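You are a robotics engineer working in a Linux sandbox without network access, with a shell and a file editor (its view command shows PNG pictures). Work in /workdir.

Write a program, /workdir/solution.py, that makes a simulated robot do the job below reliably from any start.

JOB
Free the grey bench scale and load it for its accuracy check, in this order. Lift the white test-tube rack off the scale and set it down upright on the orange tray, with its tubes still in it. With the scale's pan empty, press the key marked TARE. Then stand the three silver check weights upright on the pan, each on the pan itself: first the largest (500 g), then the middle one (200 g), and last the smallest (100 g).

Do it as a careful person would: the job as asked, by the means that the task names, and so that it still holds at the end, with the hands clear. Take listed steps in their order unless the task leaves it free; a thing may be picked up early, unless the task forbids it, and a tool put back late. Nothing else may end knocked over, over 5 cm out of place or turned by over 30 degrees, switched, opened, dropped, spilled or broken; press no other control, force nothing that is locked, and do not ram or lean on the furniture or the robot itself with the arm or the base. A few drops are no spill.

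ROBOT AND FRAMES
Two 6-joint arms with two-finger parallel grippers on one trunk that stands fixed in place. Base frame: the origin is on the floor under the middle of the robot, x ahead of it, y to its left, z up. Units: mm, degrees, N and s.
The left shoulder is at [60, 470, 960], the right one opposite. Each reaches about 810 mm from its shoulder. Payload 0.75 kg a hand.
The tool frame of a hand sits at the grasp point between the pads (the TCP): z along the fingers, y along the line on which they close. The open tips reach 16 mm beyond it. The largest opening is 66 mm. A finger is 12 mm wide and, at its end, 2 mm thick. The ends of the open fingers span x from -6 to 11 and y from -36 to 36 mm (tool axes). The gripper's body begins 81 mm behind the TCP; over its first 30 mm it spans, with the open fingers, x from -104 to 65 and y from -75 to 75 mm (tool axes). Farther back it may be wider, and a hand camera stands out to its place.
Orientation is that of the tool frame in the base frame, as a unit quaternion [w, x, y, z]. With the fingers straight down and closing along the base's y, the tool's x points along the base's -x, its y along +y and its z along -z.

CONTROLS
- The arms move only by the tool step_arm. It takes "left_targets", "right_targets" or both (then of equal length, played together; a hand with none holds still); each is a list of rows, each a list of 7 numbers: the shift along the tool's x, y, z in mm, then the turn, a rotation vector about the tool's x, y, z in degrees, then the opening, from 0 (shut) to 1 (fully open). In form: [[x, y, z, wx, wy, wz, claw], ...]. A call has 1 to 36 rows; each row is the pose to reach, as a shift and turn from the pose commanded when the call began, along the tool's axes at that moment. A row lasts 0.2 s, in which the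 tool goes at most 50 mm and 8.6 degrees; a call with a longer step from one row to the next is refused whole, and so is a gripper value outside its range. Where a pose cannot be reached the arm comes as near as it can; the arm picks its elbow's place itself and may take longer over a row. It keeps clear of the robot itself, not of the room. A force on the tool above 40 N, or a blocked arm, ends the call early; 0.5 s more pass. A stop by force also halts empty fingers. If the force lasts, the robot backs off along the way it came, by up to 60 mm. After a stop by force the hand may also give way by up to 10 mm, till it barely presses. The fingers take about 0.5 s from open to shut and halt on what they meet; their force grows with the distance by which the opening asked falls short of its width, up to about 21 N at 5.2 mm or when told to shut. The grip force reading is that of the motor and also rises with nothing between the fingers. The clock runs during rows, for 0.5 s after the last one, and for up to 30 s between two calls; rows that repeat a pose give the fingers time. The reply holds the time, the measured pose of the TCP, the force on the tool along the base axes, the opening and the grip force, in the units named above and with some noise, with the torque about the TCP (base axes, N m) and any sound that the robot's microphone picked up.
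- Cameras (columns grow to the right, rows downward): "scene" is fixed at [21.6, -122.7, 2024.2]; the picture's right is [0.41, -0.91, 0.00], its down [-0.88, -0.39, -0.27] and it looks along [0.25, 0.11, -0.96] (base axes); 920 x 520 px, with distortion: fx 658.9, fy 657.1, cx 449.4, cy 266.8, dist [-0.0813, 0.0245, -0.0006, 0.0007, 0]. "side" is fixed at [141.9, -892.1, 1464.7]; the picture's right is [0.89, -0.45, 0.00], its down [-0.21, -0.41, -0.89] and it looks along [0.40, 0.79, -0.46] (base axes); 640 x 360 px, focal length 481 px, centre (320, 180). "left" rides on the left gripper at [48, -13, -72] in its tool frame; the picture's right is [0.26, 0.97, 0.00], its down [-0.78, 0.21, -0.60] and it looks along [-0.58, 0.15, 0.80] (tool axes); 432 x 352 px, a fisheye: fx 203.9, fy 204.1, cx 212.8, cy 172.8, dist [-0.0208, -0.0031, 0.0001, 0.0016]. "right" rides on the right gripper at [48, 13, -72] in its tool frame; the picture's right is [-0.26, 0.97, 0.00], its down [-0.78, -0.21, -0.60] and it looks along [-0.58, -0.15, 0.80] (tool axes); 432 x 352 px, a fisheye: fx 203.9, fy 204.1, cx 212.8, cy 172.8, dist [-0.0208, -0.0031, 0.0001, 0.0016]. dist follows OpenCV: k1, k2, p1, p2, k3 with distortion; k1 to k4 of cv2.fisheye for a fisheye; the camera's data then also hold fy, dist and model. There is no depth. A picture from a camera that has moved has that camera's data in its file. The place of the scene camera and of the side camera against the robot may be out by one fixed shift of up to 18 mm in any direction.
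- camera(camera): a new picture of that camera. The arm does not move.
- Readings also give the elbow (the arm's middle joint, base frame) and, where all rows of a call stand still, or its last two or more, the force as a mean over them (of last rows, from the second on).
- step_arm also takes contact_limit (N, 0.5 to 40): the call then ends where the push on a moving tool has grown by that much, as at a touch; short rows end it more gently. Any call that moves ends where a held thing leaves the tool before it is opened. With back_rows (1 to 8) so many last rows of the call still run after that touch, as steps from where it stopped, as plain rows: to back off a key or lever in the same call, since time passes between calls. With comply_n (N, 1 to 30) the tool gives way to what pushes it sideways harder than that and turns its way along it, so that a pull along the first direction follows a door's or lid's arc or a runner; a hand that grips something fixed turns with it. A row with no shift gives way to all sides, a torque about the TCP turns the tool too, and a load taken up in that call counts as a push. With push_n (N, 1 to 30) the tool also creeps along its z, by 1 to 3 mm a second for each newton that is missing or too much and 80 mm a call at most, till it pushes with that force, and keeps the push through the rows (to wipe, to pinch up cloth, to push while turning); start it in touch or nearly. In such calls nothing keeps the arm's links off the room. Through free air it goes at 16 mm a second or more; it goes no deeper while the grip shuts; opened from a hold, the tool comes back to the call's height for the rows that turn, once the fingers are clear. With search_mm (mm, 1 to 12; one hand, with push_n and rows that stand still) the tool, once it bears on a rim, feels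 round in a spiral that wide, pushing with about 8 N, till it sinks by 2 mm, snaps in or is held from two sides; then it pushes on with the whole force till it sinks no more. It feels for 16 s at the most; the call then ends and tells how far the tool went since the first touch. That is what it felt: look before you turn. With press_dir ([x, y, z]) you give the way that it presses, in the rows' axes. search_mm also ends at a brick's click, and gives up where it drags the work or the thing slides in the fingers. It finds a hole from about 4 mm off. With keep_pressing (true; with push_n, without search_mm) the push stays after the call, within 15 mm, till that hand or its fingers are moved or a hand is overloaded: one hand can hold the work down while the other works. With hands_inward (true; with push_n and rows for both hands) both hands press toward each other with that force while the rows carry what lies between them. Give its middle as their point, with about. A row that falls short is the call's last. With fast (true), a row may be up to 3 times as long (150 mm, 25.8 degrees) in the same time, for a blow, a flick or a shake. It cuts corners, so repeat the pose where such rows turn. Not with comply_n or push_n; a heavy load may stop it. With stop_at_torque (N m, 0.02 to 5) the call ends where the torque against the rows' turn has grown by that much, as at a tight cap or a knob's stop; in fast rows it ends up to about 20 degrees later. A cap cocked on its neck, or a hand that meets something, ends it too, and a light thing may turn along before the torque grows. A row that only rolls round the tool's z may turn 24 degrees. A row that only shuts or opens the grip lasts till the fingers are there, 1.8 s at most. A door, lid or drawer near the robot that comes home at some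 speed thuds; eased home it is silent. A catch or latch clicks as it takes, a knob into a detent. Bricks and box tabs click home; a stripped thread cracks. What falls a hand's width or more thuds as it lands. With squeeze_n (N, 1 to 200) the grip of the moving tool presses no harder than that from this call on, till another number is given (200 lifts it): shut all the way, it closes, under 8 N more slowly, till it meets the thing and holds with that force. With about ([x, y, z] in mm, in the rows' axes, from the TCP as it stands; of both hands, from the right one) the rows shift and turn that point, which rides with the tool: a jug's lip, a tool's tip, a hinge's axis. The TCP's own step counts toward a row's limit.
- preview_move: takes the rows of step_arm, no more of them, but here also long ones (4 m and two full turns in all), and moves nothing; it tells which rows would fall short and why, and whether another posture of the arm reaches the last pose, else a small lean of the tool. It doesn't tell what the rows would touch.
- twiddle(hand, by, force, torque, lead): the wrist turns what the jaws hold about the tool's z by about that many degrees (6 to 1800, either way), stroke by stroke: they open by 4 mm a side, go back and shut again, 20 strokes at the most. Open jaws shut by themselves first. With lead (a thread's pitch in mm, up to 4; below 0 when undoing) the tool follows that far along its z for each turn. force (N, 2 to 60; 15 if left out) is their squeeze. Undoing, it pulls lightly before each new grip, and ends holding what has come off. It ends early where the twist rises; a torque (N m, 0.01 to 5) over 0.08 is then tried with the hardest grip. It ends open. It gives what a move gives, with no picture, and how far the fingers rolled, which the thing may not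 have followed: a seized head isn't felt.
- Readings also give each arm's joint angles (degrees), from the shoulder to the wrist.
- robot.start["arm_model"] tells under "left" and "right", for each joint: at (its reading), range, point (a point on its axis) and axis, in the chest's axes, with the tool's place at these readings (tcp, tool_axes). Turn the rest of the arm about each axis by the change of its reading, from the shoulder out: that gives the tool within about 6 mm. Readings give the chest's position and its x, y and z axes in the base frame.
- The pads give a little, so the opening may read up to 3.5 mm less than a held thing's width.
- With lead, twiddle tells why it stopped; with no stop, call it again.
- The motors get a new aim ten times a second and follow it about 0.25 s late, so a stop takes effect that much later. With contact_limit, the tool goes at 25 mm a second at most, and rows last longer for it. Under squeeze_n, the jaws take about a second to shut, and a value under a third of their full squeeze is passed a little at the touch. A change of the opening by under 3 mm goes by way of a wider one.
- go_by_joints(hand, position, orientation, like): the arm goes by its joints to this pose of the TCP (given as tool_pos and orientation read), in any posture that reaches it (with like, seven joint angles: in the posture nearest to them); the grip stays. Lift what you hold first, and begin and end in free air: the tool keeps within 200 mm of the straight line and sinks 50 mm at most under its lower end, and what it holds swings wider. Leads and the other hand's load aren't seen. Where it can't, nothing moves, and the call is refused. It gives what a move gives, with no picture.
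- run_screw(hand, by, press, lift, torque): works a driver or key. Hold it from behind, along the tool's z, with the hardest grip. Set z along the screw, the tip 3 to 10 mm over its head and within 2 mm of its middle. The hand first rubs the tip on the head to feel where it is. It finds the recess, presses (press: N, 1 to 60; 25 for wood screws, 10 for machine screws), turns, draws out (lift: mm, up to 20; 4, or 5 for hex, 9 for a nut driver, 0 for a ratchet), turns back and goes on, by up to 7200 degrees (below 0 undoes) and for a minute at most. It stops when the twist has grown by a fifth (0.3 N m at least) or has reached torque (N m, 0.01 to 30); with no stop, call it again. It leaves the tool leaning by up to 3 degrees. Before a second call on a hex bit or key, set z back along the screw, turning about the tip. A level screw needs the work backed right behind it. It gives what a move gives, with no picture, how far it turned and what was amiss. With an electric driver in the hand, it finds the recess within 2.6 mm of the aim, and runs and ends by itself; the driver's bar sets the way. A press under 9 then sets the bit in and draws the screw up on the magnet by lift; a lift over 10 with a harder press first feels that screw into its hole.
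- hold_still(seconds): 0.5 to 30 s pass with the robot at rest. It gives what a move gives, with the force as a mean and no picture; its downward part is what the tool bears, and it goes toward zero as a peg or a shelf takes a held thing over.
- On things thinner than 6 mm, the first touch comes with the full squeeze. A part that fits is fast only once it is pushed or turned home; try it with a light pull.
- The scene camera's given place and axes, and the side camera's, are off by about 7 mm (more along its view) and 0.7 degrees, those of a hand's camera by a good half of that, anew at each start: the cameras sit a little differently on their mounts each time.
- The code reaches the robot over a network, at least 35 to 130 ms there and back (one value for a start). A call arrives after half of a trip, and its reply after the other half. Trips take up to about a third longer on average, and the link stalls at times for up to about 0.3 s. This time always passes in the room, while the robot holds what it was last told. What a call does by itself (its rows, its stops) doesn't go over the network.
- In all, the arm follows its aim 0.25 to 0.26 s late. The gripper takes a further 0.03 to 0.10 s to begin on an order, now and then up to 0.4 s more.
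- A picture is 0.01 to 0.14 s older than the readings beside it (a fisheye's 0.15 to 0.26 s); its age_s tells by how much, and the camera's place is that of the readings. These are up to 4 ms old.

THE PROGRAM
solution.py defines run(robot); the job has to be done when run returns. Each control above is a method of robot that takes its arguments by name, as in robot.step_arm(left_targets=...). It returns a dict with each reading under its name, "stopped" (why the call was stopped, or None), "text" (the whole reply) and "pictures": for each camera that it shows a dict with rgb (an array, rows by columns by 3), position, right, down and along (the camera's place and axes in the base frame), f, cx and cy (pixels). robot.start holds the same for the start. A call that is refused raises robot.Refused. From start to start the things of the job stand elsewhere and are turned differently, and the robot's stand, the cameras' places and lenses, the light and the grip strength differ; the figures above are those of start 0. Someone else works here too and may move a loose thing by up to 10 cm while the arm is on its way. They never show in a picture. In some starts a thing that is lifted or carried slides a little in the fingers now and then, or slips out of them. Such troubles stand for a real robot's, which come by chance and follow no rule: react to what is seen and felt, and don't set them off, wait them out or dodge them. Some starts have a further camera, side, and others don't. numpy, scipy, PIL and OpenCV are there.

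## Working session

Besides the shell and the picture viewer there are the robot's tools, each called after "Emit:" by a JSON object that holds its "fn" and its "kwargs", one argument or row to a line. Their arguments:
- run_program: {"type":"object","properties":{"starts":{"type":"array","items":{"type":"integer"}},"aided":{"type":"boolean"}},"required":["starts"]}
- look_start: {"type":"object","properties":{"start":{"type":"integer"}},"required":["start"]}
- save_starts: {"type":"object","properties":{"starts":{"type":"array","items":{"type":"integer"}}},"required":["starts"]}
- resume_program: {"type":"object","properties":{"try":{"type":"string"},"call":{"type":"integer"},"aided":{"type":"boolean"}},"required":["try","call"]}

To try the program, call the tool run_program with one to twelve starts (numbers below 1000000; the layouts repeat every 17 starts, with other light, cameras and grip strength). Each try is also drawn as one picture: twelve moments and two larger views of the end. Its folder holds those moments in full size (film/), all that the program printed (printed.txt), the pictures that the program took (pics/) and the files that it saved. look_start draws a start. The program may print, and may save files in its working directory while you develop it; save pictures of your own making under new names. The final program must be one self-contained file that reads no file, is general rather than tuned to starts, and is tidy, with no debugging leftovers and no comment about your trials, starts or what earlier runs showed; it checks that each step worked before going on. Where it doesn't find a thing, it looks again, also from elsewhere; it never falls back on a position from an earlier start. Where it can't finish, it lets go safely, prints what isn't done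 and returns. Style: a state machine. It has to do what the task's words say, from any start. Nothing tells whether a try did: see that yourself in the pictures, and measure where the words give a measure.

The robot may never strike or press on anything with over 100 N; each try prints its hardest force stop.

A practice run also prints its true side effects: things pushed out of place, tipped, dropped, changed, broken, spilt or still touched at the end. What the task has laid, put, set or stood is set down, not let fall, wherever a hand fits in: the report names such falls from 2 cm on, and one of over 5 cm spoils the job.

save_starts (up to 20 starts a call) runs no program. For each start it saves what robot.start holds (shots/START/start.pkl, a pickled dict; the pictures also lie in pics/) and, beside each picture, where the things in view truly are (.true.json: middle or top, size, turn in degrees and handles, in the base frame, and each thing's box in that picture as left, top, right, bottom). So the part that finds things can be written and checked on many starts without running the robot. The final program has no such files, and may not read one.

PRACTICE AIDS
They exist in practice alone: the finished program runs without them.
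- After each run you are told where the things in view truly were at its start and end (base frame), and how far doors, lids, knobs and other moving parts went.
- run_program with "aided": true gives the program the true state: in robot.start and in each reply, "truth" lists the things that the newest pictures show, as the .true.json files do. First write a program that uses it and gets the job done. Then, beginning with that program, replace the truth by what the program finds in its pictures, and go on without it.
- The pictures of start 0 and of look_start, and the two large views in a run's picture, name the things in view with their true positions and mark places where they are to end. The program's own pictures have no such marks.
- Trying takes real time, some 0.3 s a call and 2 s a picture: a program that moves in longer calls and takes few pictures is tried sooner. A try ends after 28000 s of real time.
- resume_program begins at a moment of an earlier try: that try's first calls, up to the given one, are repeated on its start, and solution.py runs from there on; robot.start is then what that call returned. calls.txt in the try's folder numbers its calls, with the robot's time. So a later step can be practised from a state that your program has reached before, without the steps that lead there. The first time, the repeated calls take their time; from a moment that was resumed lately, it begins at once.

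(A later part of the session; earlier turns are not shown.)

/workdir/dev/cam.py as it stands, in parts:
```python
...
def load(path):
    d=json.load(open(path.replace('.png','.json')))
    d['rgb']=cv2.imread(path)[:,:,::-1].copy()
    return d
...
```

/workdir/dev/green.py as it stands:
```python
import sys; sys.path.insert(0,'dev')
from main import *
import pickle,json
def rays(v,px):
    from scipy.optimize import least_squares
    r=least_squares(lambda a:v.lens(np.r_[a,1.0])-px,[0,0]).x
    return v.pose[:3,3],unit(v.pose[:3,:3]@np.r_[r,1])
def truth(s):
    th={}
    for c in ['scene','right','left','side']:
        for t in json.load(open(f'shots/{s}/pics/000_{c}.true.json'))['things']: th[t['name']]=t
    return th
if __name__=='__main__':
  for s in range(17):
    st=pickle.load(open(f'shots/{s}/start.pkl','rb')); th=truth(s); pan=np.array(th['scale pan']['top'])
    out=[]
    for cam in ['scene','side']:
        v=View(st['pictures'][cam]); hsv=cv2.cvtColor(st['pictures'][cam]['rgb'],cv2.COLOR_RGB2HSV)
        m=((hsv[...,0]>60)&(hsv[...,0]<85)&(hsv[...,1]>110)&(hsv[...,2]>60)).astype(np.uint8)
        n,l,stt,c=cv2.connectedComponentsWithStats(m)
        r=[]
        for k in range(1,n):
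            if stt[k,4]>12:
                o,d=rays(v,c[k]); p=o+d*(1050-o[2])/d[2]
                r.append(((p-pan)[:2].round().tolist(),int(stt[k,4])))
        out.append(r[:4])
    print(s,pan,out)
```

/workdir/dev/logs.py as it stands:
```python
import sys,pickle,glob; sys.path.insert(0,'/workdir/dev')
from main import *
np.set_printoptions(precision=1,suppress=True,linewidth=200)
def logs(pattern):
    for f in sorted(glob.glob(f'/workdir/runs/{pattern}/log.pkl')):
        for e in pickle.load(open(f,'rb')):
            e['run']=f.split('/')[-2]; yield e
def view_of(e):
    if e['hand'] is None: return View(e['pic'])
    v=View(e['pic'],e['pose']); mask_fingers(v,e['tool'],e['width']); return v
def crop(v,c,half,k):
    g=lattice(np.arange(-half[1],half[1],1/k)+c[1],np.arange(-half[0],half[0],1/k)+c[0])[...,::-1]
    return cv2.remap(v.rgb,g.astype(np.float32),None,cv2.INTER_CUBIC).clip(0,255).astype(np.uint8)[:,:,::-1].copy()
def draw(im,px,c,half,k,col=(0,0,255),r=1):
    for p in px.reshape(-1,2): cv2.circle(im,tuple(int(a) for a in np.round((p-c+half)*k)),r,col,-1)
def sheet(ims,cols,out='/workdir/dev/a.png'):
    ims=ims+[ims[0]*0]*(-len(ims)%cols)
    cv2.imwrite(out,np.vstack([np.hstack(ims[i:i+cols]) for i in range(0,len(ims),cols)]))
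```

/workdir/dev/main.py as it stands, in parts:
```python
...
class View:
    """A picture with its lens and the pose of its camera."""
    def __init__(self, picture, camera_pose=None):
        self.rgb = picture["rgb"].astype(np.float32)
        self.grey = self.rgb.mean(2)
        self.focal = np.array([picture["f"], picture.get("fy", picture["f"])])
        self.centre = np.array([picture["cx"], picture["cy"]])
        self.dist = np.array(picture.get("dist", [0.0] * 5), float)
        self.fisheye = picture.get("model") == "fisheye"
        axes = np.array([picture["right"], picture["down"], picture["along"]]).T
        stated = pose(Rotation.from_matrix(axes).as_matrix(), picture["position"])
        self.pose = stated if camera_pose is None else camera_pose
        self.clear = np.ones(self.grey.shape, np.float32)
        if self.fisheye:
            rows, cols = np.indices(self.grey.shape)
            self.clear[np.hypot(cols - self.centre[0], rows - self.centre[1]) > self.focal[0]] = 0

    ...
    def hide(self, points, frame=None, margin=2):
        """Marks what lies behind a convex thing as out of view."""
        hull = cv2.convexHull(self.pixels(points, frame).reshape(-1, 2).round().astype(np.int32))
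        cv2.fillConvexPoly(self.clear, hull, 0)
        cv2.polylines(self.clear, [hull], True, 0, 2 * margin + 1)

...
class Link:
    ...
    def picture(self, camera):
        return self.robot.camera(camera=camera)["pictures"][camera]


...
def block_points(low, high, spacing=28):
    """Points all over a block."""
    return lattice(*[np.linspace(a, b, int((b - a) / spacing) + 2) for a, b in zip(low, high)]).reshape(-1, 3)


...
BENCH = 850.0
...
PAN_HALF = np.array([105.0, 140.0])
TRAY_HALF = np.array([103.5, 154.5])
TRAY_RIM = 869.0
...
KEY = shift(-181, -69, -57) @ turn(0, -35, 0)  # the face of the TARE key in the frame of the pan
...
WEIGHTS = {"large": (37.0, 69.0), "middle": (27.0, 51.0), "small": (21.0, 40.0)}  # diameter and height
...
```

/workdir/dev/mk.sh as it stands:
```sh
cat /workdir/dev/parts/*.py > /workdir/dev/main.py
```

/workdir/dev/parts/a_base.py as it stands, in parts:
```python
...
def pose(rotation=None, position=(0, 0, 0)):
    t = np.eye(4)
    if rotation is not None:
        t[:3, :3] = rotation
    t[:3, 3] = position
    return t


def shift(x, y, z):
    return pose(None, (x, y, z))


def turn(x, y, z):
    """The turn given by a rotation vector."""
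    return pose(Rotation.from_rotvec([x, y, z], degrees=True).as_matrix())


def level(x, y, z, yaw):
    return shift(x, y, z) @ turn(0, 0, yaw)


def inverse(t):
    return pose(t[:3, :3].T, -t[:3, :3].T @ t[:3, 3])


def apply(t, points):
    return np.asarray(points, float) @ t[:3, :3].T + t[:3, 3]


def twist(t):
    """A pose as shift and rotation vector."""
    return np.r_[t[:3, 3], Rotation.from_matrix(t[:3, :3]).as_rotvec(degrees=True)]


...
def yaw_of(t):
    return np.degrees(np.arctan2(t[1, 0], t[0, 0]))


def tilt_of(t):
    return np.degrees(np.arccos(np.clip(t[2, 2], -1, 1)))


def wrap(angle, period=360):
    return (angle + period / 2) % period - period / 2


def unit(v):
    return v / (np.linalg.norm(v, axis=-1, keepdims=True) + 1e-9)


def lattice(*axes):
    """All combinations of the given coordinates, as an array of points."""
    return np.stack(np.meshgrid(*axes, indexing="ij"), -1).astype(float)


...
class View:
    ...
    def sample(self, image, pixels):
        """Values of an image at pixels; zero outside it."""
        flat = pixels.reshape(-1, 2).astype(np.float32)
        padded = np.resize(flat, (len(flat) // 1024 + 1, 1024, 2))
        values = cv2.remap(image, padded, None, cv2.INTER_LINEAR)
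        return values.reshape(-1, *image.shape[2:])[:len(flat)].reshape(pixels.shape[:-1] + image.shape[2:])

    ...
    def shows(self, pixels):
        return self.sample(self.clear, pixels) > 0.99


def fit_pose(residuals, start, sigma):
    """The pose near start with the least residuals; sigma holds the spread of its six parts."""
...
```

View /workdir/dev/a.png

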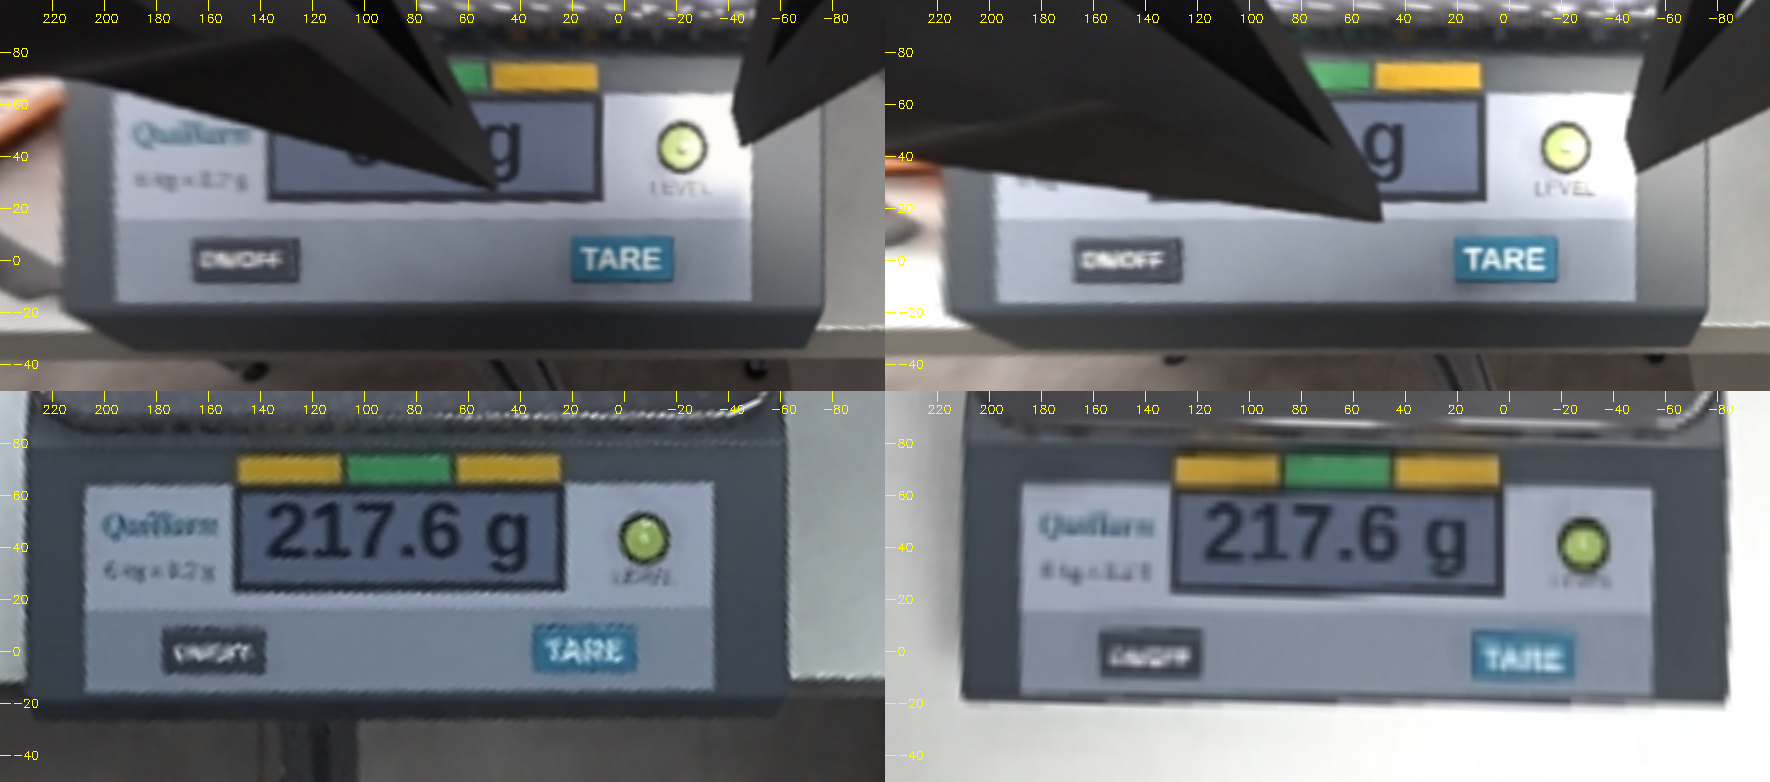

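```bash
cd /workdir
python3 - <<'E'
import re
p='dev/parts/a_base.py'; s=open(p).read()
s=s.replace('''def twist(t):''','''def carried(frames, points):
    """The points as each of an array of poses carries them."""
    flat = points.reshape(-1, 3) @ np.swapaxes(frames[..., :3, :3], -1, -2) + frames[..., None, :3, 3]
    return flat.reshape(frames.shape[:-2] + points.shape)


def moved(frames, shifts):
    """Copies of poses, shifted along the base axes."""
    return frames + np.einsum("...i,ij,k->...jk", shifts, np.eye(3, 4), [0, 0, 0, 1])


def twist(t):''')
s+='''

class Edges:
    """The edges in an image, for matching an outline: an array of line pieces, each given by its two ends.

    Where the edges are signed, the brighter side lies to the left of each piece."""

    def __init__(self, view, image, faint, signed=True):
        self.view, self.power = view, 1 if signed else 2
        dx, dy = (ndimage.gaussian_filter(image, 0.7, order=order) / faint for order in ((0, 1), (1, 0)))
        steep = np.hypot(dx, dy) + 1e-6
        field = ((dx + 1j * dy) / steep) ** self.power * steep / (steep + 1)
        self.field = cv2.GaussianBlur(np.dstack([field.real, field.imag]).astype(np.float32), (0, 0), 0.6)

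    def project(self, pieces):
        """Middles, unit normals and lengths of line pieces in the picture."""
        ends = self.view.pixels(pieces)
        along = ends[..., 1, :] - ends[..., 0, :]
        return ends.mean(-2), unit(along)[..., ::-1] * [1, -1], np.linalg.norm(along, axis=-1)

    def response(self, pixels, normal):
        wanted = (normal @ [1, 1j]) ** self.power
        field = self.view.sample(self.field, pixels)
        return field[..., 0] * wanted.real + field[..., 1] * wanted.imag

    def match(self, pieces):
        """How well outlines agree with the edges, up to 1, and the share of each that is in view."""
        pixels, normal, length = self.project(pieces)
        seen = length * self.view.shows(pixels)
        return (self.response(pixels, normal) * seen).sum(-1) / (seen.sum(-1) + 5), seen.sum(-1) / length.sum(-1)

    def refine(self, outline, start, sigma, reaches):
        """The pose near start in which an outline, given as a function of the pose, lies best on the edges."""
        frame = start
        for reach in reaches:
            pieces = apply(inverse(frame), outline(frame))
            pixels, normal, length = self.project(apply(frame, pieces))
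            offsets = np.linspace(-1, 1, 33)[:, None]
            tries = pixels + reach * offsets[..., None] * normal
            response = self.response(tries, normal)
            best = (response * (1 - 0.25 * offsets ** 2)).argmax(0), np.arange(len(pixels))
            weight = 3 * np.maximum(response[best], 0) * self.view.shows(tries).all(0) * np.sqrt(np.minimum(length / 6, 1))
            frame = fit_pose(lambda t: ((self.project(apply(t, pieces))[0] - tries[best]) * normal).sum(1) * weight,
                             start, sigma)
        return frame


def polygon(corners, step):
    """The outline through corners and back to the first, in pieces no longer than step."""
    corners = np.array(corners, float)
    points = np.concatenate([np.linspace(a, b, int(np.ceil(np.linalg.norm(b - a) / step)), endpoint=False)
                             for a, b in zip(corners, np.roll(corners, -1, 0))])
    return np.stack([points, np.roll(points, -1, 0)], 1)


def rectangle(x0, x1, y0, y1, z, step):
    """The outline of a bright rectangle."""
    return polygon([(x0, y0, z), (x1, y0, z), (x1, y1, z), (x0, y1, z)], step)


def flattened(view, image, plane, half, step):
    """An image as it lies on a plane: its values, which of them are in view, and their places on the plane."""
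    places = lattice(*[np.arange(-h, h + 0.1, step) for h in half], [0])[:, :, 0]
    pixels = view.pixels(places, plane)
    return view.sample(image, pixels), view.shows(pixels), places


def best_stamp(flat, places, stamp, yaws):
    """The score and pose on the plane at which a pattern, given as a function of x and y, best fits a flat image."""
    step = places[1, 0, 0] - places[0, 0, 0]
    patch = lattice(*[np.arange(-int(200 / step), int(200 / step) + 1) * step] * 2, [0])[:, :, 0]
    found = []
    for yaw in yaws:
        kernel = stamp(*np.abs(apply(turn(0, 0, -yaw), patch)[..., :2]).transpose(2, 0, 1)).astype(np.float32)
        scores = cv2.filter2D(flat.astype(np.float32), -1, kernel / np.abs(kernel).sum(), borderType=cv2.BORDER_CONSTANT)
        found.append((scores.max(), level(*places.reshape(-1, 3)[scores.argmax()], yaw)))
    return max(found, key=lambda f: f[0])
'''
open(p,'w').write(s)
E
cat > dev/parts/o_find.py <<'E'


# ---------------------------------------------------------------- finding the tray
# Its frame lies in the middle of its rim, with y along its length.

TRAY_CORNER = 20.0


def tray_outline(tray):
    arcs = [apply(shift(*(TRAY_HALF - TRAY_CORNER) * signs, 0) @ turn(0, 0, 90 * k + angle), [TRAY_CORNER, 0, 0])
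            for k, signs in enumerate([(1, 1), (-1, 1), (-1, -1), (1, -1)]) for angle in (0, 30, 60, 90)]
    return apply(tray, polygon(arcs, 10))


def tray_stamp(x, y):
    outside = np.maximum(x - TRAY_HALF[0], y - TRAY_HALF[1])
    return np.select([outside < -20, outside < 0, outside < 20], [0.1, 1, -1])


def locate_tray(view, around, half, sigma):
    """The pose of the tray within half of a place, or None."""
    red, green, blue = np.moveaxis(view.rgb, -1, 0)
    orange = np.clip((red - blue) / (red + 25), 0, 0.65) * (green > blue - 10)
    flat, seen, places = flattened(view, orange, shift(*around[:2], TRAY_RIM), np.add(half, 190), 5)
    _, place = best_stamp(((flat > 0.4) - 0.5) * seen, places, tray_stamp, np.arange(0, 180, 4))
    edges = Edges(view, orange, 0.03)
    tray = edges.refine(tray_outline, shift(*around[:2], TRAY_RIM) @ place, sigma, [8, 4, 2.5])
    agreement, share = edges.match(tray_outline(tray))
    return tray, agreement, share


# ---------------------------------------------------------------- finding the scale
# It is known by the panel with its keys. Its frame lies in the middle of the pan's top.

PANEL = np.concatenate([rectangle(-16, 64, -49, 194, -2.5, 12),  # the label
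                        rectangle(-8.5, 8.5, -19.5, 19.5, 0, 7)[:, ::-1],  # TARE
                        rectangle(-8.5, 8.5, 124, 163.5, 0, 8)[:, ::-1],  # ON/OFF
                        rectangle(23, 64, 8.5, 136.5, -1, 12)[:, ::-1],  # the display
                        rectangle(65.5, 76, 10.5, 134.5, -1.5, 12)])  # the lamps


def panel_outline(key):
    return apply(key, PANEL)


def locate_scale(view, plane, half, sigma):
    """The pose of the scale whose TARE key lies near a plane, or None."""
    red, green, blue = np.moveaxis(view.rgb, -1, 0)
    flat, seen, places = flattened(view, (np.minimum(green, blue) - red) / (green + 15), plane, half, 2)
    teal = ndimage.gaussian_filter(flat * seen, 4)
    peaks = np.flatnonzero((teal == ndimage.maximum_filter(teal, 15)) & (teal > 0.08))
    edges, found = Edges(view, np.sqrt(view.grey), 0.15), []
    for seed in apply(plane, places.reshape(-1, 3)[peaks[np.argsort(-teal.flat[peaks])[:4]]]):
        ray = unit(seed - view.pose[:3, 3])
        shifts = lattice([-4, 0, 4], [-6, -3, 0, 3, 6], [0]).reshape(-1, 1, 3) + np.linspace(-2, 2, 9)[:, None] * sigma[2] * ray
        turned = np.array([turn(0, 0, yaw) @ pose(KEY[:3, :3], (0, 0, 0)) for yaw in np.arange(-30, 31, 2)])
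        keys = moved(turned[:, None], seed + shifts.reshape(-1, 3)).reshape(-1, 4, 4)
        agreement, share = edges.match(carried(keys, PANEL[::2]))
        key = edges.refine(panel_outline, keys[(agreement * share).argmax()], sigma, [6, 4, 2.5, 2])
        found.append((*edges.match(panel_outline(key)), key @ inverse(KEY)))
    return max(found, key=lambda f: f[0] * f[1])
E
sh dev/mk.sh; cat > dev/t_find.py <<'E'
from logs import *
import time
def T(e): t=e['truth']['orange tray']; return level(*t['centre'][:2],TRAY_RIM,t['yaw'])
ims=[]
for e in logs('011_*'):
    v=view_of(e); P=shift(*e['truth']['scale pan']['top']); t0=time.time()
    if e['tag'] in('scene0',):
        tr,a,s=locate_tray(v,[500,0],(300,700),[20,20,20,1,1,5]); d=twist(inverse(T(e))@tr); d[5]=wrap(yaw_of(tr)-yaw_of(T(e)),180)
        t1=time.time(); a2,s2,pan=locate_scale(v,shift(450,0,904),(300,600),[10,10,10,1,1,3])
        print(e['run'],e['tag'],(tr-T(e))[:3,3],round(d[5],1),round(tilt_of(tr),1),f'{a:.2f} {s:.2f} {t1-t0:.1f}s |',twist(inverse(P)@pan),f'{a2:.2f} {s2:.2f} {time.time()-t1:.1f}s')
    if e['tag']=='key':
        a2,s2,pan=locate_scale(v,P@KEY,(70,70),[10,10,10,4,4,4])
        print(e['run'],e['tag'],twist(inverse(P@KEY)@pan@KEY),f'{a2:.2f} {s2:.2f} {time.time()-t0:.1f}s')
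E
cd dev; python3 t_find.py
```

```text
011_start0 scene0 [  0.3  15.1 -14.2] 0.7 0.6 0.83 1.00 0.4s | [ 0.3 14.8 -3.9 -0.2 -0.   0.2] 0.63 1.00 1.4s
011_start0 key [-0.1 -0.2  0.8  0.8 -0.6  0.2] 0.75 0.73 0.3s
011_start0 key [  1.4   7.5 -10.8   3.1  -1.1   0.5] 0.65 0.44 0.3s
011_start0 key [ 1.3  4.2 -9.7  3.4 -1.4  0.6] 0.69 0.43 0.3s
011_start1 scene0 [-19.8   4.8 -18.7] -0.0 0.4 0.84 1.00 0.4s | [-20.6   9.7  -5.3  -0.4  -0.7   0.2] 0.49 1.00 1.3s
011_start1 key [-1.7  1.4  2.9  0.3 -1.   0.4] 0.73 0.64 0.8s
011_start1 key [ -0.7  14.5 -21.7   5.9   1.8   0.7] 0.61 0.37 0.3s
011_start1 key [-2.5  1.6  2.4  0.  -6.   0.5] 0.76 0.33 0.3s
011_start10 scene0 [-18.2 -28.4  -4.5] 0.5 0.5 0.83 1.00 0.4s | [-13.2 -29.   11.6  -0.3   0.    0.3] 0.54 1.00 1.3s
011_start10 key [-0.8 -3.6  2.4 -0.1 -1.5 -0.2] 0.71 0.81 0.9s
011_start10 key [-0.5 -2.2  1.6 -1.7 -7.4 -0.1] 0.73 0.34 0.4s
011_start10 key [ 0.1 -4.7 -7.9  0.7 -1.4  0.2] 0.68 0.34 0.3s
011_start13 scene0 [ -2.2  -6.3 -10.3] -0.4 0.8 0.83 1.00 0.4s | [-1.7 -7.3  9.2  0.4 -1.4 -0.3] 0.50 1.00 1.3s
011_start13 key [ 0.2 -1.   2.6 -0.6 -0.6 -0.3] 0.71 0.77 0.3s
011_start13 key [ 1.6  3.9 -8.9  1.7 -1.3 -0.2] 0.70 0.40 0.3s
011_start13 key [ 1.4  2.7 -6.3  1.3 -2.4 -0.3] 0.74 0.34 0.3s
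011_start4 scene0 [-11.2   5.2 -11.6] 0.5 0.7 0.83 1.00 0.4s | [-5.3  7.4  2.   0.2 -1.   0.7] 0.46 1.00 1.3s
011_start4 key [-1.1  0.4  1.   0.1 -1.1  0.2] 0.75 0.70 0.3s
011_start4 key [ 0.3  3.1 -6.2  1.6 -3.9  0.2] 0.73 0.33 0.4s
011_start4 key [-0.   3.  -8.5  2.6 -3.4  0.3] 0.73 0.29 0.4s
011_start9 scene0 [15.6  6.1 -2.2] 0.1 0.5 0.82 0.93 0.4s | [15.7  9.8 11.8 -0.1 -1.7  0. ] 0.47 1.00 1.1s
011_start9 key [-0.2  0.3  2.7  0.2  0.1  0.2] 0.71 0.68 0.3s
011_start9 key [-1.   0.9  2.   0.5 -7.6  0.1] 0.76 0.34 0.4s
011_start9 key [  0.7   8.3 -18.2  -1.8  13.9  -0.2] 0.56 0.37 0.4s
```

```bash
cd /workdir/dev; cat > t_cal2.py <<'E'
from logs import *
from green import truth
import main
rows=[]
res={}
for s in range(34):
    st=pickle.load(open(f'../shots/{s}/start.pkl','rb')) if 0 else None
import os; os.chdir('/workdir')
def resid(edges,pieces,tang_frame):
    px,n,l=edges.project(pieces); off=np.linspace(-2.5,2.5,51)
    r=edges.response(px+off[:,None,None]*n,n); w=np.maximum(r-0.9*r.max(0),0); o=(w*off[:,None]).sum(0)/(w.sum(0)+1e-9)
    d=unit(pieces[:,1]-pieces[:,0]); left=np.cross(tang_frame[:3,2],d)
    k=((edges.view.pixels(pieces.mean(1)+left)-px)*n).sum(1)
    return np.where((r.max(0)>0.35)&edges.view.shows(px),o/k,np.nan)
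R=[];Q=[];H=[]
for s in range(34):
    st=pickle.load(open(f'shots/{s}/start.pkl','rb')); th=truth(s); v=View(st['pictures']['scene'])
    t=th['orange tray']; T=level(*t['centre'][:2],TRAY_RIM,t['yaw']); P=shift(*th['scale pan']['top'])
    tr,a,sh=locate_tray(v,[500,0],(300,700),[20,20,20,1,1,5]); a2,s2,pan=locate_scale(v,shift(450,0,904),(300,600),[10,10,10,1,1,3])
    rows.append([*(tr-T)[:3,3],wrap(yaw_of(tr)-yaw_of(T),180),a,*(pan@KEY-P@KEY)[:3,3],yaw_of(pan),a2])
    print(s,np.array(rows[-1][:4]),f'{a:.2f}',np.array(rows[-1][5:9]),f'{a2:.2f}')
    if a2>0.4: R.append(resid(Edges(v,np.sqrt(v.grey),0.15),panel_outline(pan@KEY),pan@KEY))
rows=np.array(rows); ok=(rows[:,4]>0.75)&(rows[:,9]>0.4); print(ok.sum(),rows[ok].mean(0),rows[ok].std(0))
for e in logs('0*'):
    if e['tag']=='key' and e['width']>30:
        v=view_of(e); P=shift(*e['truth']['scale pan']['top']); a2,s2,pan=locate_scale(v,P@KEY,(70,70),[10,10,10,4,4,4])
        H.append(resid(Edges(v,np.sqrt(v.grey),0.15),panel_outline(pan@KEY),pan@KEY))
d=unit(PANEL[:,1]-PANEL[:,0]).round(); brk=np.flatnonzero(np.r_[True,(d[1:]!=d[:-1]).any(1),True])
for a,b in zip(brk,brk[1:]):
    left=np.cross([0,0,1],d[a]); ax=np.argmax(np.abs(left))
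    print('xy'[ax],PANEL[a,0,ax],'scene',np.nanmedian(np.array(R)[:,a:b]*left[ax]).round(1),'hand',np.nanmedian(np.array(H)[:,a:b]*left[ax]).round(1))
E
python3 t_cal2.py 2>&1 | grep -v Warn
```

```text
0 [  0.4  15.1 -14.3   0.7] 0.83 [ 0.8 14.1 -4.9  0.1] 0.51
1 [-19.7   4.8 -18.8  -0. ] 0.84 [169.4  15.8  19.8   0.3] 0.22
2 [-21.6 -11.  -17.5  -0. ] 0.81 [121.3  -6.8 -84.1  -0.3] 0.24
3 [ 14.4 -21.7   0.9   1.1] 0.83 [ 24.2 -21.1  13.7   0.8] 0.49
4 [-11.2   5.  -11.1   0.5] 0.83 [-3.3  5.4 -1.3  0.7] 0.45
5 [-14.2 -10.4  -5.9   1.5] 0.83 [ -2.9 -10.3   9.4   0.8] 0.46
6 [ 4.8  1.5 -5.4  0.4] 0.83 [ 7.6  1.7 10.4  0.4] 0.54
7 [ -1.3   6.8 -14.8   1. ] 0.83 [ 6.7  3.1 -5.9  0.7] 0.46
8 [14.3 -1.5 -5.6 -0.7] 0.82 [ 7.8  0.2  4.3 -0.7] 0.65
9 [15.5  6.2 -2.   0.1] 0.82 [18.3 10.1  8.1  0.1] 0.46
10 [-18.1 -28.4  -4.3   0.6] 0.83 [-12.8 -30.4  11.5   0.3] 0.53
11 [-14.6 -13.9 -20.2   0.4] 0.84 [-11.2 -13.8  -2.4   0.4] 0.51
12 [-0.8 -2.9  1.2 -0.1] 0.83 [ 0.  -1.4  2.9  0. ] 0.49
13 [ -2.2  -6.4 -10.1  -0.4] 0.83 [-0.6 -6.   3.9 -0.3] 0.50
14 [ -0.9 -26.1 -13.8  -0.7] 0.83 [165.1  14.8 -18.5   0.3] 0.22
15 [-17.3 -12.4  -0.1   0.3] 0.82 [-10.4 -13.   14.8   0.5] 0.51
16 [  4.8  -2.5 -14.9   0.4] 0.83 [9.1 0.  2.5 0.4] 0.51
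17 [  8.7   6.  -10.4   0.4] 0.83 [11.3  7.9 -0.4  0.3] 0.52
18 [-8.7  8.7 -3.7  0.3] 0.83 [-8.8  9.7  2.2 -0. ] 0.45
19 [-22.   -9.4 -12.6   0.5] 0.76 [133.3  61.1   1.5   0.5] 0.18
20 [-3.  19.2 15.2  0.2] 0.84 [-3.3 20.6 16.6 -0.1] 0.43
21 [-2.2 -7.5  5.1 -0.3] 0.83 [ 257.1   97.1 -100.5   -0.6] 0.21
22 [ -7.7   0.4 -11.5   1.3] 0.82 [ 2.5 -0.3 -0.9  0.9] 0.53
23 [  3.9 -17.9  -1.    0.8] 0.83 [ 11.4 -20.2  16.4   0.8] 0.56
24 [-16.5  -5.9 -14.3   0.4] 0.81 [246.4  23.7  -5.2 -14.9] 0.02
Traceback (most recent call last):
  File "/workdir/dev/t_cal2.py", line 18, in <module>
    t=th['orange tray']; T=level(*t['centre'][:2],TRAY_RIM,t['yaw']); P=shift(*th['scale pan']['top'])
                                                                               ~~^^^^^^^^^^^^^
KeyError: 'scale pan'
```

```bash
cd /workdir/dev; sed -i "s/^    t=th\['orange tray'\]; T=/    if 'scale pan' not in th: continue\n    t=th['orange tray']; T=/; s/^    print(s,np.array/    s>24 and print(s,np.array/" t_cal2.py; python3 t_cal2.py 2>&1 | grep -v Warn
```

```text
26 [ -2.8 -15.6  -7.1   0.8] 0.84 [  4.4 -14.4  18.2   0.5] 0.54
27 [  1.  -13.8  -2.4   0.1] 0.83 [  2.5 -13.2   8.7  -0. ] 0.55
28 [ 15.8 -11.8  -1.6   0.9] 0.83 [ 24.  -15.3  10.1   1. ] 0.42
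29 [ 6.1 -6.2 -4.8  0.8] 0.82 [13.8 -7.   1.2  0.8] 0.48
30 [ 28.6  -7.6 -14.9  -0.7] 0.83 [29.8 -7.5 -6.4 -0.4] 0.45
31 [ 2.7 16.1  3.8 -0.1] 0.83 [ 4.6 17.9  8.8  0. ] 0.48
32 [-9.6 15.1 12.2 -0.4] 0.83 [-6.9 14.2 17.7 -0. ] 0.52
26 [ 0.4 -2.8 -5.1  0.4  0.8  4.6 -2.7  6.1  0.3  0.5] [11.3 12.2  8.   0.6  0.  11.  12.8  7.4  0.4  0. ]
Traceback (most recent call last):
  File "/workdir/dev/t_cal2.py", line 25, in <module>
    for e in logs('0*'):
             ~~~~^^^^^^
  File "/workdir/dev/logs.py", line 7, in logs
    e['run']=f.split('/')[-2]; yield e
    ~^^^^^^^
TypeError: 'tuple' object does not support item assignment
```

```bash
cd /workdir/dev; sed -i "s/logs('0\*')/[*logs('009*'),*logs('011*')]/; s/s>24 and print/0 and print/" t_cal2.py; python3 t_cal2.py 2>&1 | grep -v Warn; python3 - <<'E'
import json
for t in json.load(open('/workdir/shots/0/pics/000_scene.true.json'))['things']:
    if t['name'] in('orange tray','large check weight','middle check weight','small check weight'): print(t)
E
```

```text
26 [ 0.4 -2.8 -5.1  0.4  0.8  4.6 -2.7  6.1  0.3  0.5] [11.3 12.2  8.   0.6  0.  11.  12.8  7.4  0.4  0. ]
y -49.0 scene -0.1 hand -0.1
x 64.0 scene -0.5 hand -0.0
y 194.0 scene -0.3 hand 0.8
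x -16.0 scene -0.7 hand -0.0
y -19.5 scene -0.2 hand 0.3
x 8.5 scene 5.9 hand 0.9
y 19.5 scene 2.4 hand 1.3
x -8.5 scene 1.9 hand -0.4
y 124.0 scene -0.4 hand -1.5
x 8.5 scene 4.9 hand 0.3
y 163.5 scene 0.9 hand 0.3
x -8.5 scene 0.7 hand -0.2
y 8.5 scene -0.8 hand -0.5
x 64.0 scene 2.2 hand 1.0
y 136.5 scene 0.7 hand -0.0
x 23.0 scene -0.1 hand -0.6
y 10.5 scene -0.3 hand -0.1
x 76.0 scene -1.4 hand 0.6
y 134.5 scene 0.1 hand 0.1
x 65.5 scene 0.2 hand -0.3
{'name': 'orange tray', 'centre': [508.0, 254.0, 859.0], 'size': [207.0, 309.0, 19.0], 'yaw': -99.0, 'tilt': 0, 'foot_top_z': [850.0, 869.0], 'box': [285, 55, 452, 219]}
{'name': 'large check weight', 'centre': [531.0, -424.0, 884.0], 'size': [37.0, 36.0, 69.0], 'yaw': -43.0, 'tilt': 0, 'foot_top_z': [850.0, 919.0], 'box': [690, 242, 720, 268]}
{'name': 'middle check weight', 'centre': [611.0, -437.0, 875.0], 'size': [27.0, 26.0, 51.0], 'yaw': -29.0, 'tilt': 0, 'foot_top_z': [850.0, 901.0], 'box': [710, 212, 733, 233]}
{'name': 'small check weight', 'centre': [329.0, 75.0, 870.0], 'size': [21.0, 21.0, 40.0], 'yaw': -156.0, 'tilt': 0, 'foot_top_z': [850.0, 890.0], 'box': [408, 240, 420, 256]}
```

```bash
cd /workdir; python3 - <<'E'
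p='dev/parts/o_find.py'; s=open(p).read()
a=s.index('PANEL = '); b=s.index('def panel_outline')
s=s[:a]+'''PANEL = np.concatenate([rectangle(-16, 64.3, -49.8, 195, -2.5, 12),  # the label
                        rectangle(-9, 9, -20, 20, 0, 7)[:, ::-1],  # TARE
                        rectangle(-9, 9, 123, 164, 0, 8)[:, ::-1],  # ON/OFF
                        rectangle(22.5, 65, 7.5, 136.5, -1, 12)[:, ::-1],  # the display
                        rectangle(65.5, 76.7, 10, 134.5, -1.5, 12)])  # the lamps


'''+s[b:]
s=s.replace("* signs, 0) @ turn","* signs, -2) @ turn")
s+='''

# ---------------------------------------------------------------- finding the weights
# The frame of a weight lies in the middle of its foot, with z along its axis.

SHAPE = dict(r0=0.5, z0=0.01, r1=0.47, z1=0.745, r2=0.36, z2=0.955, r3=0.375, z3=0.87)


def weight_outline(size, frames, eye):
    """The lines that a weight shows from an eye, for an array of its poses; hidden pieces have no length."""
    diameter, height = WEIGHTS[size]
    S = SHAPE
    foot, axis = frames[..., None, :3, 3], frames[..., None, :3, 2]
    above = ((eye - foot) * axis).sum(-1, keepdims=True)
    aside = eye - foot - above * axis
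    out, distance = unit(aside), np.linalg.norm(aside, axis=-1, keepdims=True)

    def ring(radius, z, angles):
        return foot + height * z * axis + diameter * radius * (np.cos(angles) * out + np.sin(angles) * np.cross(axis, out))

    def pieces(points):
        return np.stack([points[..., :-1, :], points[..., 1:, :]], -2)

    limb = np.arccos(np.minimum(diameter / 2 / (distance + 1e-6), 1))
    front, around = np.linspace(-1, 1, 9)[:, None] * limb, np.linspace(-np.pi, np.pi, 17)[:, None]
    shoulder = pieces(ring(S['r1'], S['z1'], around))
    middles = shoulder.mean(-2)
    on_knob = middles + (eye - middles) * (0.91 - S['z1']) * height / (above - S['z1'] * height) - foot - 0.91 * height * axis
    hidden = np.linalg.norm(on_knob, axis=-1) < 0.4 * diameter
    shoulder[hidden] = middles[hidden][:, None]
    sides = [pieces(ring(S['r0'], np.linspace(0.02, 0.7, 7)[:, None], side * limb)) for side in (-1, 1)]
    return np.concatenate([*sides, pieces(ring(S['r0'], S['z0'], front)), shoulder, pieces(ring(S['r2'], S['z2'], around[::1])),
                           pieces(ring(S['r3'], S['z3'], front))], -3)
'''
open(p,'w').write(s)
p='dev/parts/a_base.py'; s=open(p).read()
s=s.replace('''        self.rgb = picture["rgb"].astype(np.float32)
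        self.grey = self.rgb.mean(2)
        self.focal = np.array([picture["f"], picture.get("fy", picture["f"])])
        self.centre = np.array([picture["cx"], picture["cy"]])
        self.dist = np.array(picture.get("dist", [0.0] * 5), float)
        self.fisheye = picture.get("model") == "fisheye"
''','''        self.fisheye = picture.get("model") == "fisheye"
        zoom = 1 if self.fisheye else 2
        self.rgb = cv2.resize(picture["rgb"], None, fx=zoom, fy=zoom, interpolation=cv2.INTER_CUBIC).astype(np.float32)
        self.grey = self.rgb.mean(2)
        self.focal = zoom * np.array([picture["f"], picture.get("fy", picture["f"])])
        self.centre = zoom * np.array([picture["cx"], picture["cy"]]) + (zoom - 1) / 2
        self.dist = np.array(picture.get("dist", [0.0] * 5), float)
''')
open(p,'w').write(s)
p='dev/parts/n_room.py'; s=open(p).read()
s=s.replace("[103.5, 154.5]","[103.2, 154.2]")
open(p,'w').write(s)
E
sh dev/mk.sh; cd dev;  python3 t_cal2.py 2>&1 | grep -v Warn | head -9; cat > t_wcal.py <<'E'
from logs import *
import main
from scipy.optimize import minimize
D=[]
for e in [*logs('009*'),*logs('011*')]:
    if e['tag'].startswith('w_'):
        size=e['tag'][2:]; t=e['truth'][size+' check weight']
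        if t['tilt']>1: continue
        v=view_of(e); W=shift(*t['centre'][:2],t['foot_top_z'][0])
        if np.linalg.norm((e['tool']-W)[:2,3])>80: continue
        D.append([size,Edges(v,np.sqrt(v.grey),0.15,False),W,W,e])
print(len(D))
g=lattice(*[np.arange(-6,6.1,1.5)]*3).reshape(-1,3)
for it in range(3):
    for d in D:
        size,E,W0,W,e=d; eye=E.view.pose[:3,3]
        F=moved(W0,g) if it==0 else moved(W,g/4); a,s=E.match(weight_outline(size,F,eye)); W=F[(a-0.0005*((F-W0)[:,:3,3]**2).sum(1)).argmax()]
        d[3]=E.refine(lambda f:weight_outline(size,f,eye),W,[2,2,2,1,1,.01],[2,1.5])
    keys=list(SHAPE)
    def cost(x):
        SHAPE.update(zip(keys,x)); return -np.mean([E.match(weight_outline(size,W,E.view.pose[:3,3]))[0] for size,E,_,W,_ in D])
    x=np.array(list(SHAPE.values()))
    for k in range(1,len(x)):
        c=[cost(x+np.eye(len(x))[k]*dd) for dd in np.arange(-.04,.041,.005)]; x[k]+=np.arange(-.04,.041,.005)[np.argmin(c)]
    print(cost(x),{k:round(float(v),3) for k,v in SHAPE.items()})
print(np.mean([twist(inverse(d[2])@d[3]) for d in D],0),np.std([twist(inverse(d[2])@d[3]) for d in D],0))
ims=[]
for size,E,W0,W,e in D[::3][:18]:
    v=E.view; c=v.pixels(apply(W,[0,0,WEIGHTS[size][1]/2])); im=crop(v,c,(50,55),3); o=weight_outline(size,W,v.pose[:3,3]); draw(im,v.pixels(o),c,np.array((50,55)),3); cv2.putText(im,'%.2f'%E.match(o)[0],(5,20),0,.6,(0,255,255),2); ims.append(im)
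sheet(ims,6)
E
python3 t_wcal.py
```

```text
25 [ 0.4 -3.9 -1.2  0.4  0.8  2.3 -3.6 -4.   0.2  0.6] [11.8 11.6  6.8  0.5  0.  11.9 12.2  7.2  0.4  0. ]
y -49.8 scene -0.4 hand -0.0
x 64.3 scene -0.5 hand -0.1
y 195.0 scene -0.5 hand 0.4
x -16.0 scene -1.1 hand -0.2
y -20.0 scene 0.2 hand 0.1
x 9.0 scene 3.0 hand 0.2
y 20.0 scene 0.9 hand 0.3
x -9.0 scene 0.3 hand -0.1
55
-0.5700238459772475 {'r0': 0.5, 'z0': -0.0, 'r1': 0.48, 'z1': 0.75, 'r2': 0.36, 'z2': 0.95, 'r3': 0.36, 'z3': 0.87}
-0.5863952332811385 {'r0': 0.5, 'z0': -0.005, 'r1': 0.485, 'z1': 0.755, 'r2': 0.36, 'z2': 0.95, 'r3': 0.36, 'z3': 0.87}
-0.5911434248843341 {'r0': 0.5, 'z0': -0.01, 'r1': 0.485, 'z1': 0.755, 'r2': 0.36, 'z2': 0.95, 'r3': 0.355, 'z3': 0.87}
[-1.   0.1  2.2 -0.1  0.5 -0. ] [1.6 2.6 2.  1.  1.2 0. ]
```

View /workdir/dev/a.png

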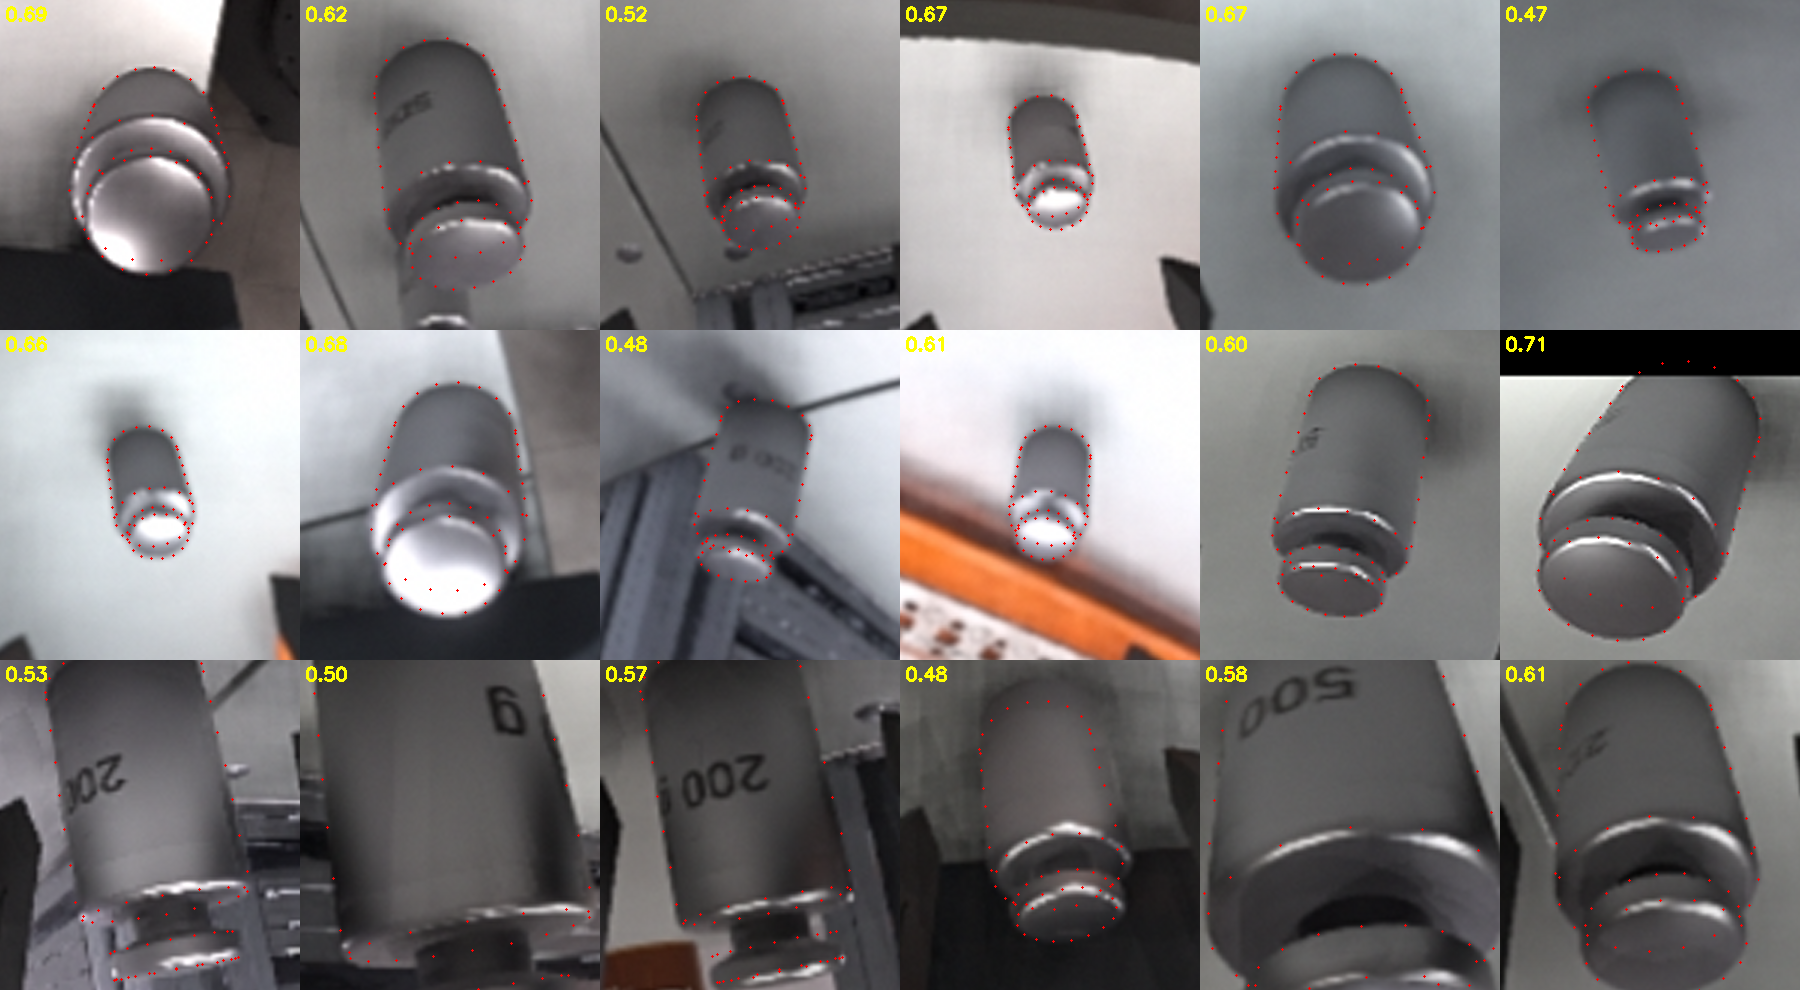

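```bash
cd /workdir; python3 - <<'E'
p='dev/parts/o_find.py'; s=open(p).read()
a=s.index("SHAPE = dict"); 
s=s[:a]+'''
def weight_outline(size, frames, eye):
    """The lines that a weight shows from an eye, for an array of its poses; hidden pieces have no length."""
    diameter, height = WEIGHTS[size]
    foot, axis = frames[..., None, :3, 3], frames[..., None, :3, 2]
    above = ((eye - foot) * axis).sum(-1, keepdims=True)
    aside = eye - foot - above * axis
    out = unit(aside)
    across = np.cross(axis, out)

    def line(radius, z, angles):
        points = foot + height * z * axis + diameter * radius * (np.cos(angles) * out + np.sin(angles) * across)
        return np.stack([points[..., :-1, :], points[..., 1:, :]], -2)

    limb = np.arccos(np.minimum(diameter / 2 / (np.linalg.norm(aside, axis=-1, keepdims=True) + 1e-6), 1))
    front, around = np.linspace(-1, 1, 9)[:, None] * limb, np.linspace(-np.pi, np.pi, 17)[:, None]
    shoulder = line(0.485, 0.755, around)
    middles = shoulder.mean(-2)
    at_knob = middles + (eye - middles) * 0.155 * height / np.maximum(above - 0.755 * height, 1)
    hidden = np.linalg.norm(at_knob - foot - 0.91 * height * axis, axis=-1) < 0.4 * diameter
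    shoulder[hidden] = middles[hidden][:, None]
    sides = [line(0.5, np.linspace(0.02, 0.7, 7)[:, None], side * limb) for side in (-1, 1)]
    return np.concatenate([*sides, line(0.5, 0, front), shoulder, line(0.36, 0.95, around), line(0.36, 0.87, front)], -3)


def rate_weight(edges, size, frames):
    """How well each of many poses of a weight is borne out by the edges."""
    scores = []
    for chunk in np.array_split(frames, len(frames) // 500 + 1):
        agreement, share = edges.match(weight_outline(size, chunk, edges.view.pose[:3, 3]))
        scores.append(agreement * np.sqrt(share))
    return np.concatenate(scores)


def weight_candidates(edges, size, frames, sigma, count):
    """The scores and refined poses of the best few of many poses of a weight, each at another place."""
    diameter, height = WEIGHTS[size]
    busy = cv2.blur(np.linalg.norm(edges.field, axis=-1), (9, 9))
    frames = frames[edges.view.sample(busy, edges.view.pixels(carried(frames, np.array([0, 0, 0.8 * height])))) > 0.12]
    scores, found = rate_weight(edges, size, frames), []
    while len(found) < count and scores.max(initial=0) > 0:
        best = frames[scores.argmax()]
        scores[np.linalg.norm((frames - best)[:, :3, 3], axis=1) < diameter] = 0
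        best = edges.refine(lambda t: weight_outline(size, t, edges.view.pose[:3, 3]), best, sigma, [3, 2])
        found.append((rate_weight(edges, size, best[None])[0], best))
    return found
'''
open(p,'w').write(s)
E
sh dev/mk.sh; cd dev; cat > t_wscene.py <<'E'
from logs import *
from green import truth
import time,os
os.chdir('/workdir')
def cases():
    if sys.argv[1]=='shots':
        for s in range(int(sys.argv[2]),int(sys.argv[3])):
            st=pickle.load(open(f'shots/{s}/start.pkl','rb')); th=truth(s)
            if 'scale pan' in th: yield s,View(st['pictures']['scene']),th
for s,v,th in cases():
    t=th['orange tray']; T=level(*t['centre'][:2],TRAY_RIM,t['yaw']); P=shift(*th['scale pan']['top'])
    tr,a,sh=locate_tray(v,[500,0],(300,700),[20,20,20,1,1,5]); v.pose=shift(*(T-tr)[:3,3])@v.pose
    front=P[0,3]-(262 if P[0,3]==511 else 182)
    g=lattice(np.arange(front,front+392,3),np.arange(-600,600,3)+P[1,3],[BENCH]).reshape(-1,3)
    g=g[~((np.abs(g[:,0]-P[0,3]+39)<165)&(np.abs(g[:,1]-P[1,3])<150))]
    v.hide(block_points((-200,-147,-111),(122,147,-14)),P,0)
    E=Edges(v,np.sqrt(v.grey),0.1,False); t0=time.time(); out=[]
    for size in WEIGHTS:
        c=weight_candidates(E,size,moved(np.eye(4),g),[2,2,.1,.1,.1,.01],5); txt=[]
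        for sc,W in sorted(c,key=lambda f:-f[0])[:4]:
            who='-'
            for z in WEIGHTS:
                if z+' check weight' in th and np.linalg.norm(W[:2,3]-th[z+' check weight']['centre'][:2])<16: who=z[0].upper()
            txt.append(f'{who}{sc*100:.0f}')
        out.append(size[0]+': '+' '.join(txt))
    print(s,' | '.join(out),f'{time.time()-t0:.1f}s',[z[0] for z in WEIGHTS if z+' check weight' not in th])
E
python3 t_wscene.py shots 0 17 > /tmp/a.txt & python3 t_wscene.py shots 17 34 > /tmp/b.txt; wait; cat /tmp/a.txt /tmp/b.txt
```

```text
0 l: L70 M31 -29 -29 | m: M66 S38 -37 -32 | s: S46 M38 -27 -27 3.1s []
1 l: L66 -30 S28 -28 | m: L41 S41 M40 -32 | s: S47 M37 -37 -33 3.4s []
2 l: L54 M33 S29 -23 | m: M57 S40 L39 -36 | s: M43 -42 L41 S32 4.1s []
3 l: L59 -43 S31 -29 | m: M61 L42 S42 -40 | s: S48 -47 M45 L43 3.2s []
4 l: L55 -35 S29 -26 | m: M50 S44 -40 L36 | s: S43 -40 M36 L30 4.2s []
5 l: L70 -33 -32 -30 | m: M64 L48 S43 -43 | s: M47 S47 -37 -36 3.6s []
6 l: L53 -33 S32 -32 | m: L48 S45 M44 -38 | s: S38 L38 M37 -31 4.2s []
7 l: L52 -31 M31 -27 | m: M48 L40 -31 -29 | s: S48 L38 M29 -27 4.2s []
8 l: L66 -35 -30 -29 | m: M62 L40 -38 S37 | s: S43 M40 L36 -27 4.5s []
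9 l: L63 -35 -31 S29 | m: M57 L39 S38 -35 | s: S48 M44 -35 -33 3.9s []
10 l: L35 M31 -24 -22 | m: M46 -34 L31 S26 | s: S50 M36 L35 -27 4.0s []
11 l: L67 -29 S26 -26 | m: M59 L42 S42 -28 | s: S49 M41 L33 -31 4.3s []
12 l: L55 -33 -28 -26 | m: M59 -37 S35 L34 | s: S50 L36 -34 M33 3.6s []
13 l: L55 M38 -28 -26 | m: M59 L43 -39 S31 | s: M47 -39 L38 S38 3.8s []
14 l: L55 M36 -30 -29 | m: M52 S38 L28 -27 | s: S39 M38 L31 -29 3.5s []
15 l: L62 -32 S31 -23 | m: L51 M50 S41 -37 | s: M43 S38 L37 -35 4.0s []
16 l: L54 -34 -26 -26 | m: M54 S41 -36 L34 | s: S38 M38 -36 -33 4.3s []
17 l: L65 M29 -28 -25 | m: M61 S36 L35 -29 | s: S45 M38 -37 L31 3.1s []
18 l: L42 S36 M35 -30 | m: M45 S41 L37 -29 | s: S42 L37 -31 -30 3.4s []
19 l: L47 M35 -25 -23 | m: M44 L35 S32 -31 | s: S46 M41 -39 -34 3.5s []
20 l: L56 S35 -34 -30 | m: M56 S47 L39 -35 | s: S60 L42 M41 -34 3.9s []
21 l: L55 -26 S24 -23 | m: M50 L41 S34 -34 | s: M42 S39 -34 -30 4.1s []
22 l: L60 -41 -29 -28 | m: M54 S44 -43 L41 | s: -39 S39 L39 M38 3.6s []
23 l: L64 M36 -33 S31 | m: M52 -44 L43 S40 | s: S46 L45 -40 M39 3.1s []
24 l: L64 S28 -27 -25 | m: M51 S37 L37 -27 | s: M36 -32 L31 S30 4.6s []
26 l: L66 S32 -29 -25 | m: M55 S43 L34 -27 | s: M37 S37 -36 -27 4.5s []
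27 l: L57 M33 S29 -24 | m: M53 S45 L33 -30 | s: S45 M44 -28 L28 3.9s []
28 l: L40 M37 -30 -24 | m: M55 -32 -30 S27 | s: M44 S43 -36 -27 4.5s []
29 l: L57 -45 -41 -34 | m: M57 -41 -41 L38 | s: M39 -38 L37 -36 4.7s []
30 l: L45 -30 -23 -22 | m: -46 L42 M31 -28 | s: S49 -44 L30 M29 3.3s []
31 l: L60 -37 -33 S28 | m: M58 L44 -41 -40 | s: M52 S49 -41 -40 3.3s []
32 l: L63 -40 -30 -24 | m: -47 L46 -37 S31 | s: S56 -45 L38 M33 3.8s []
```

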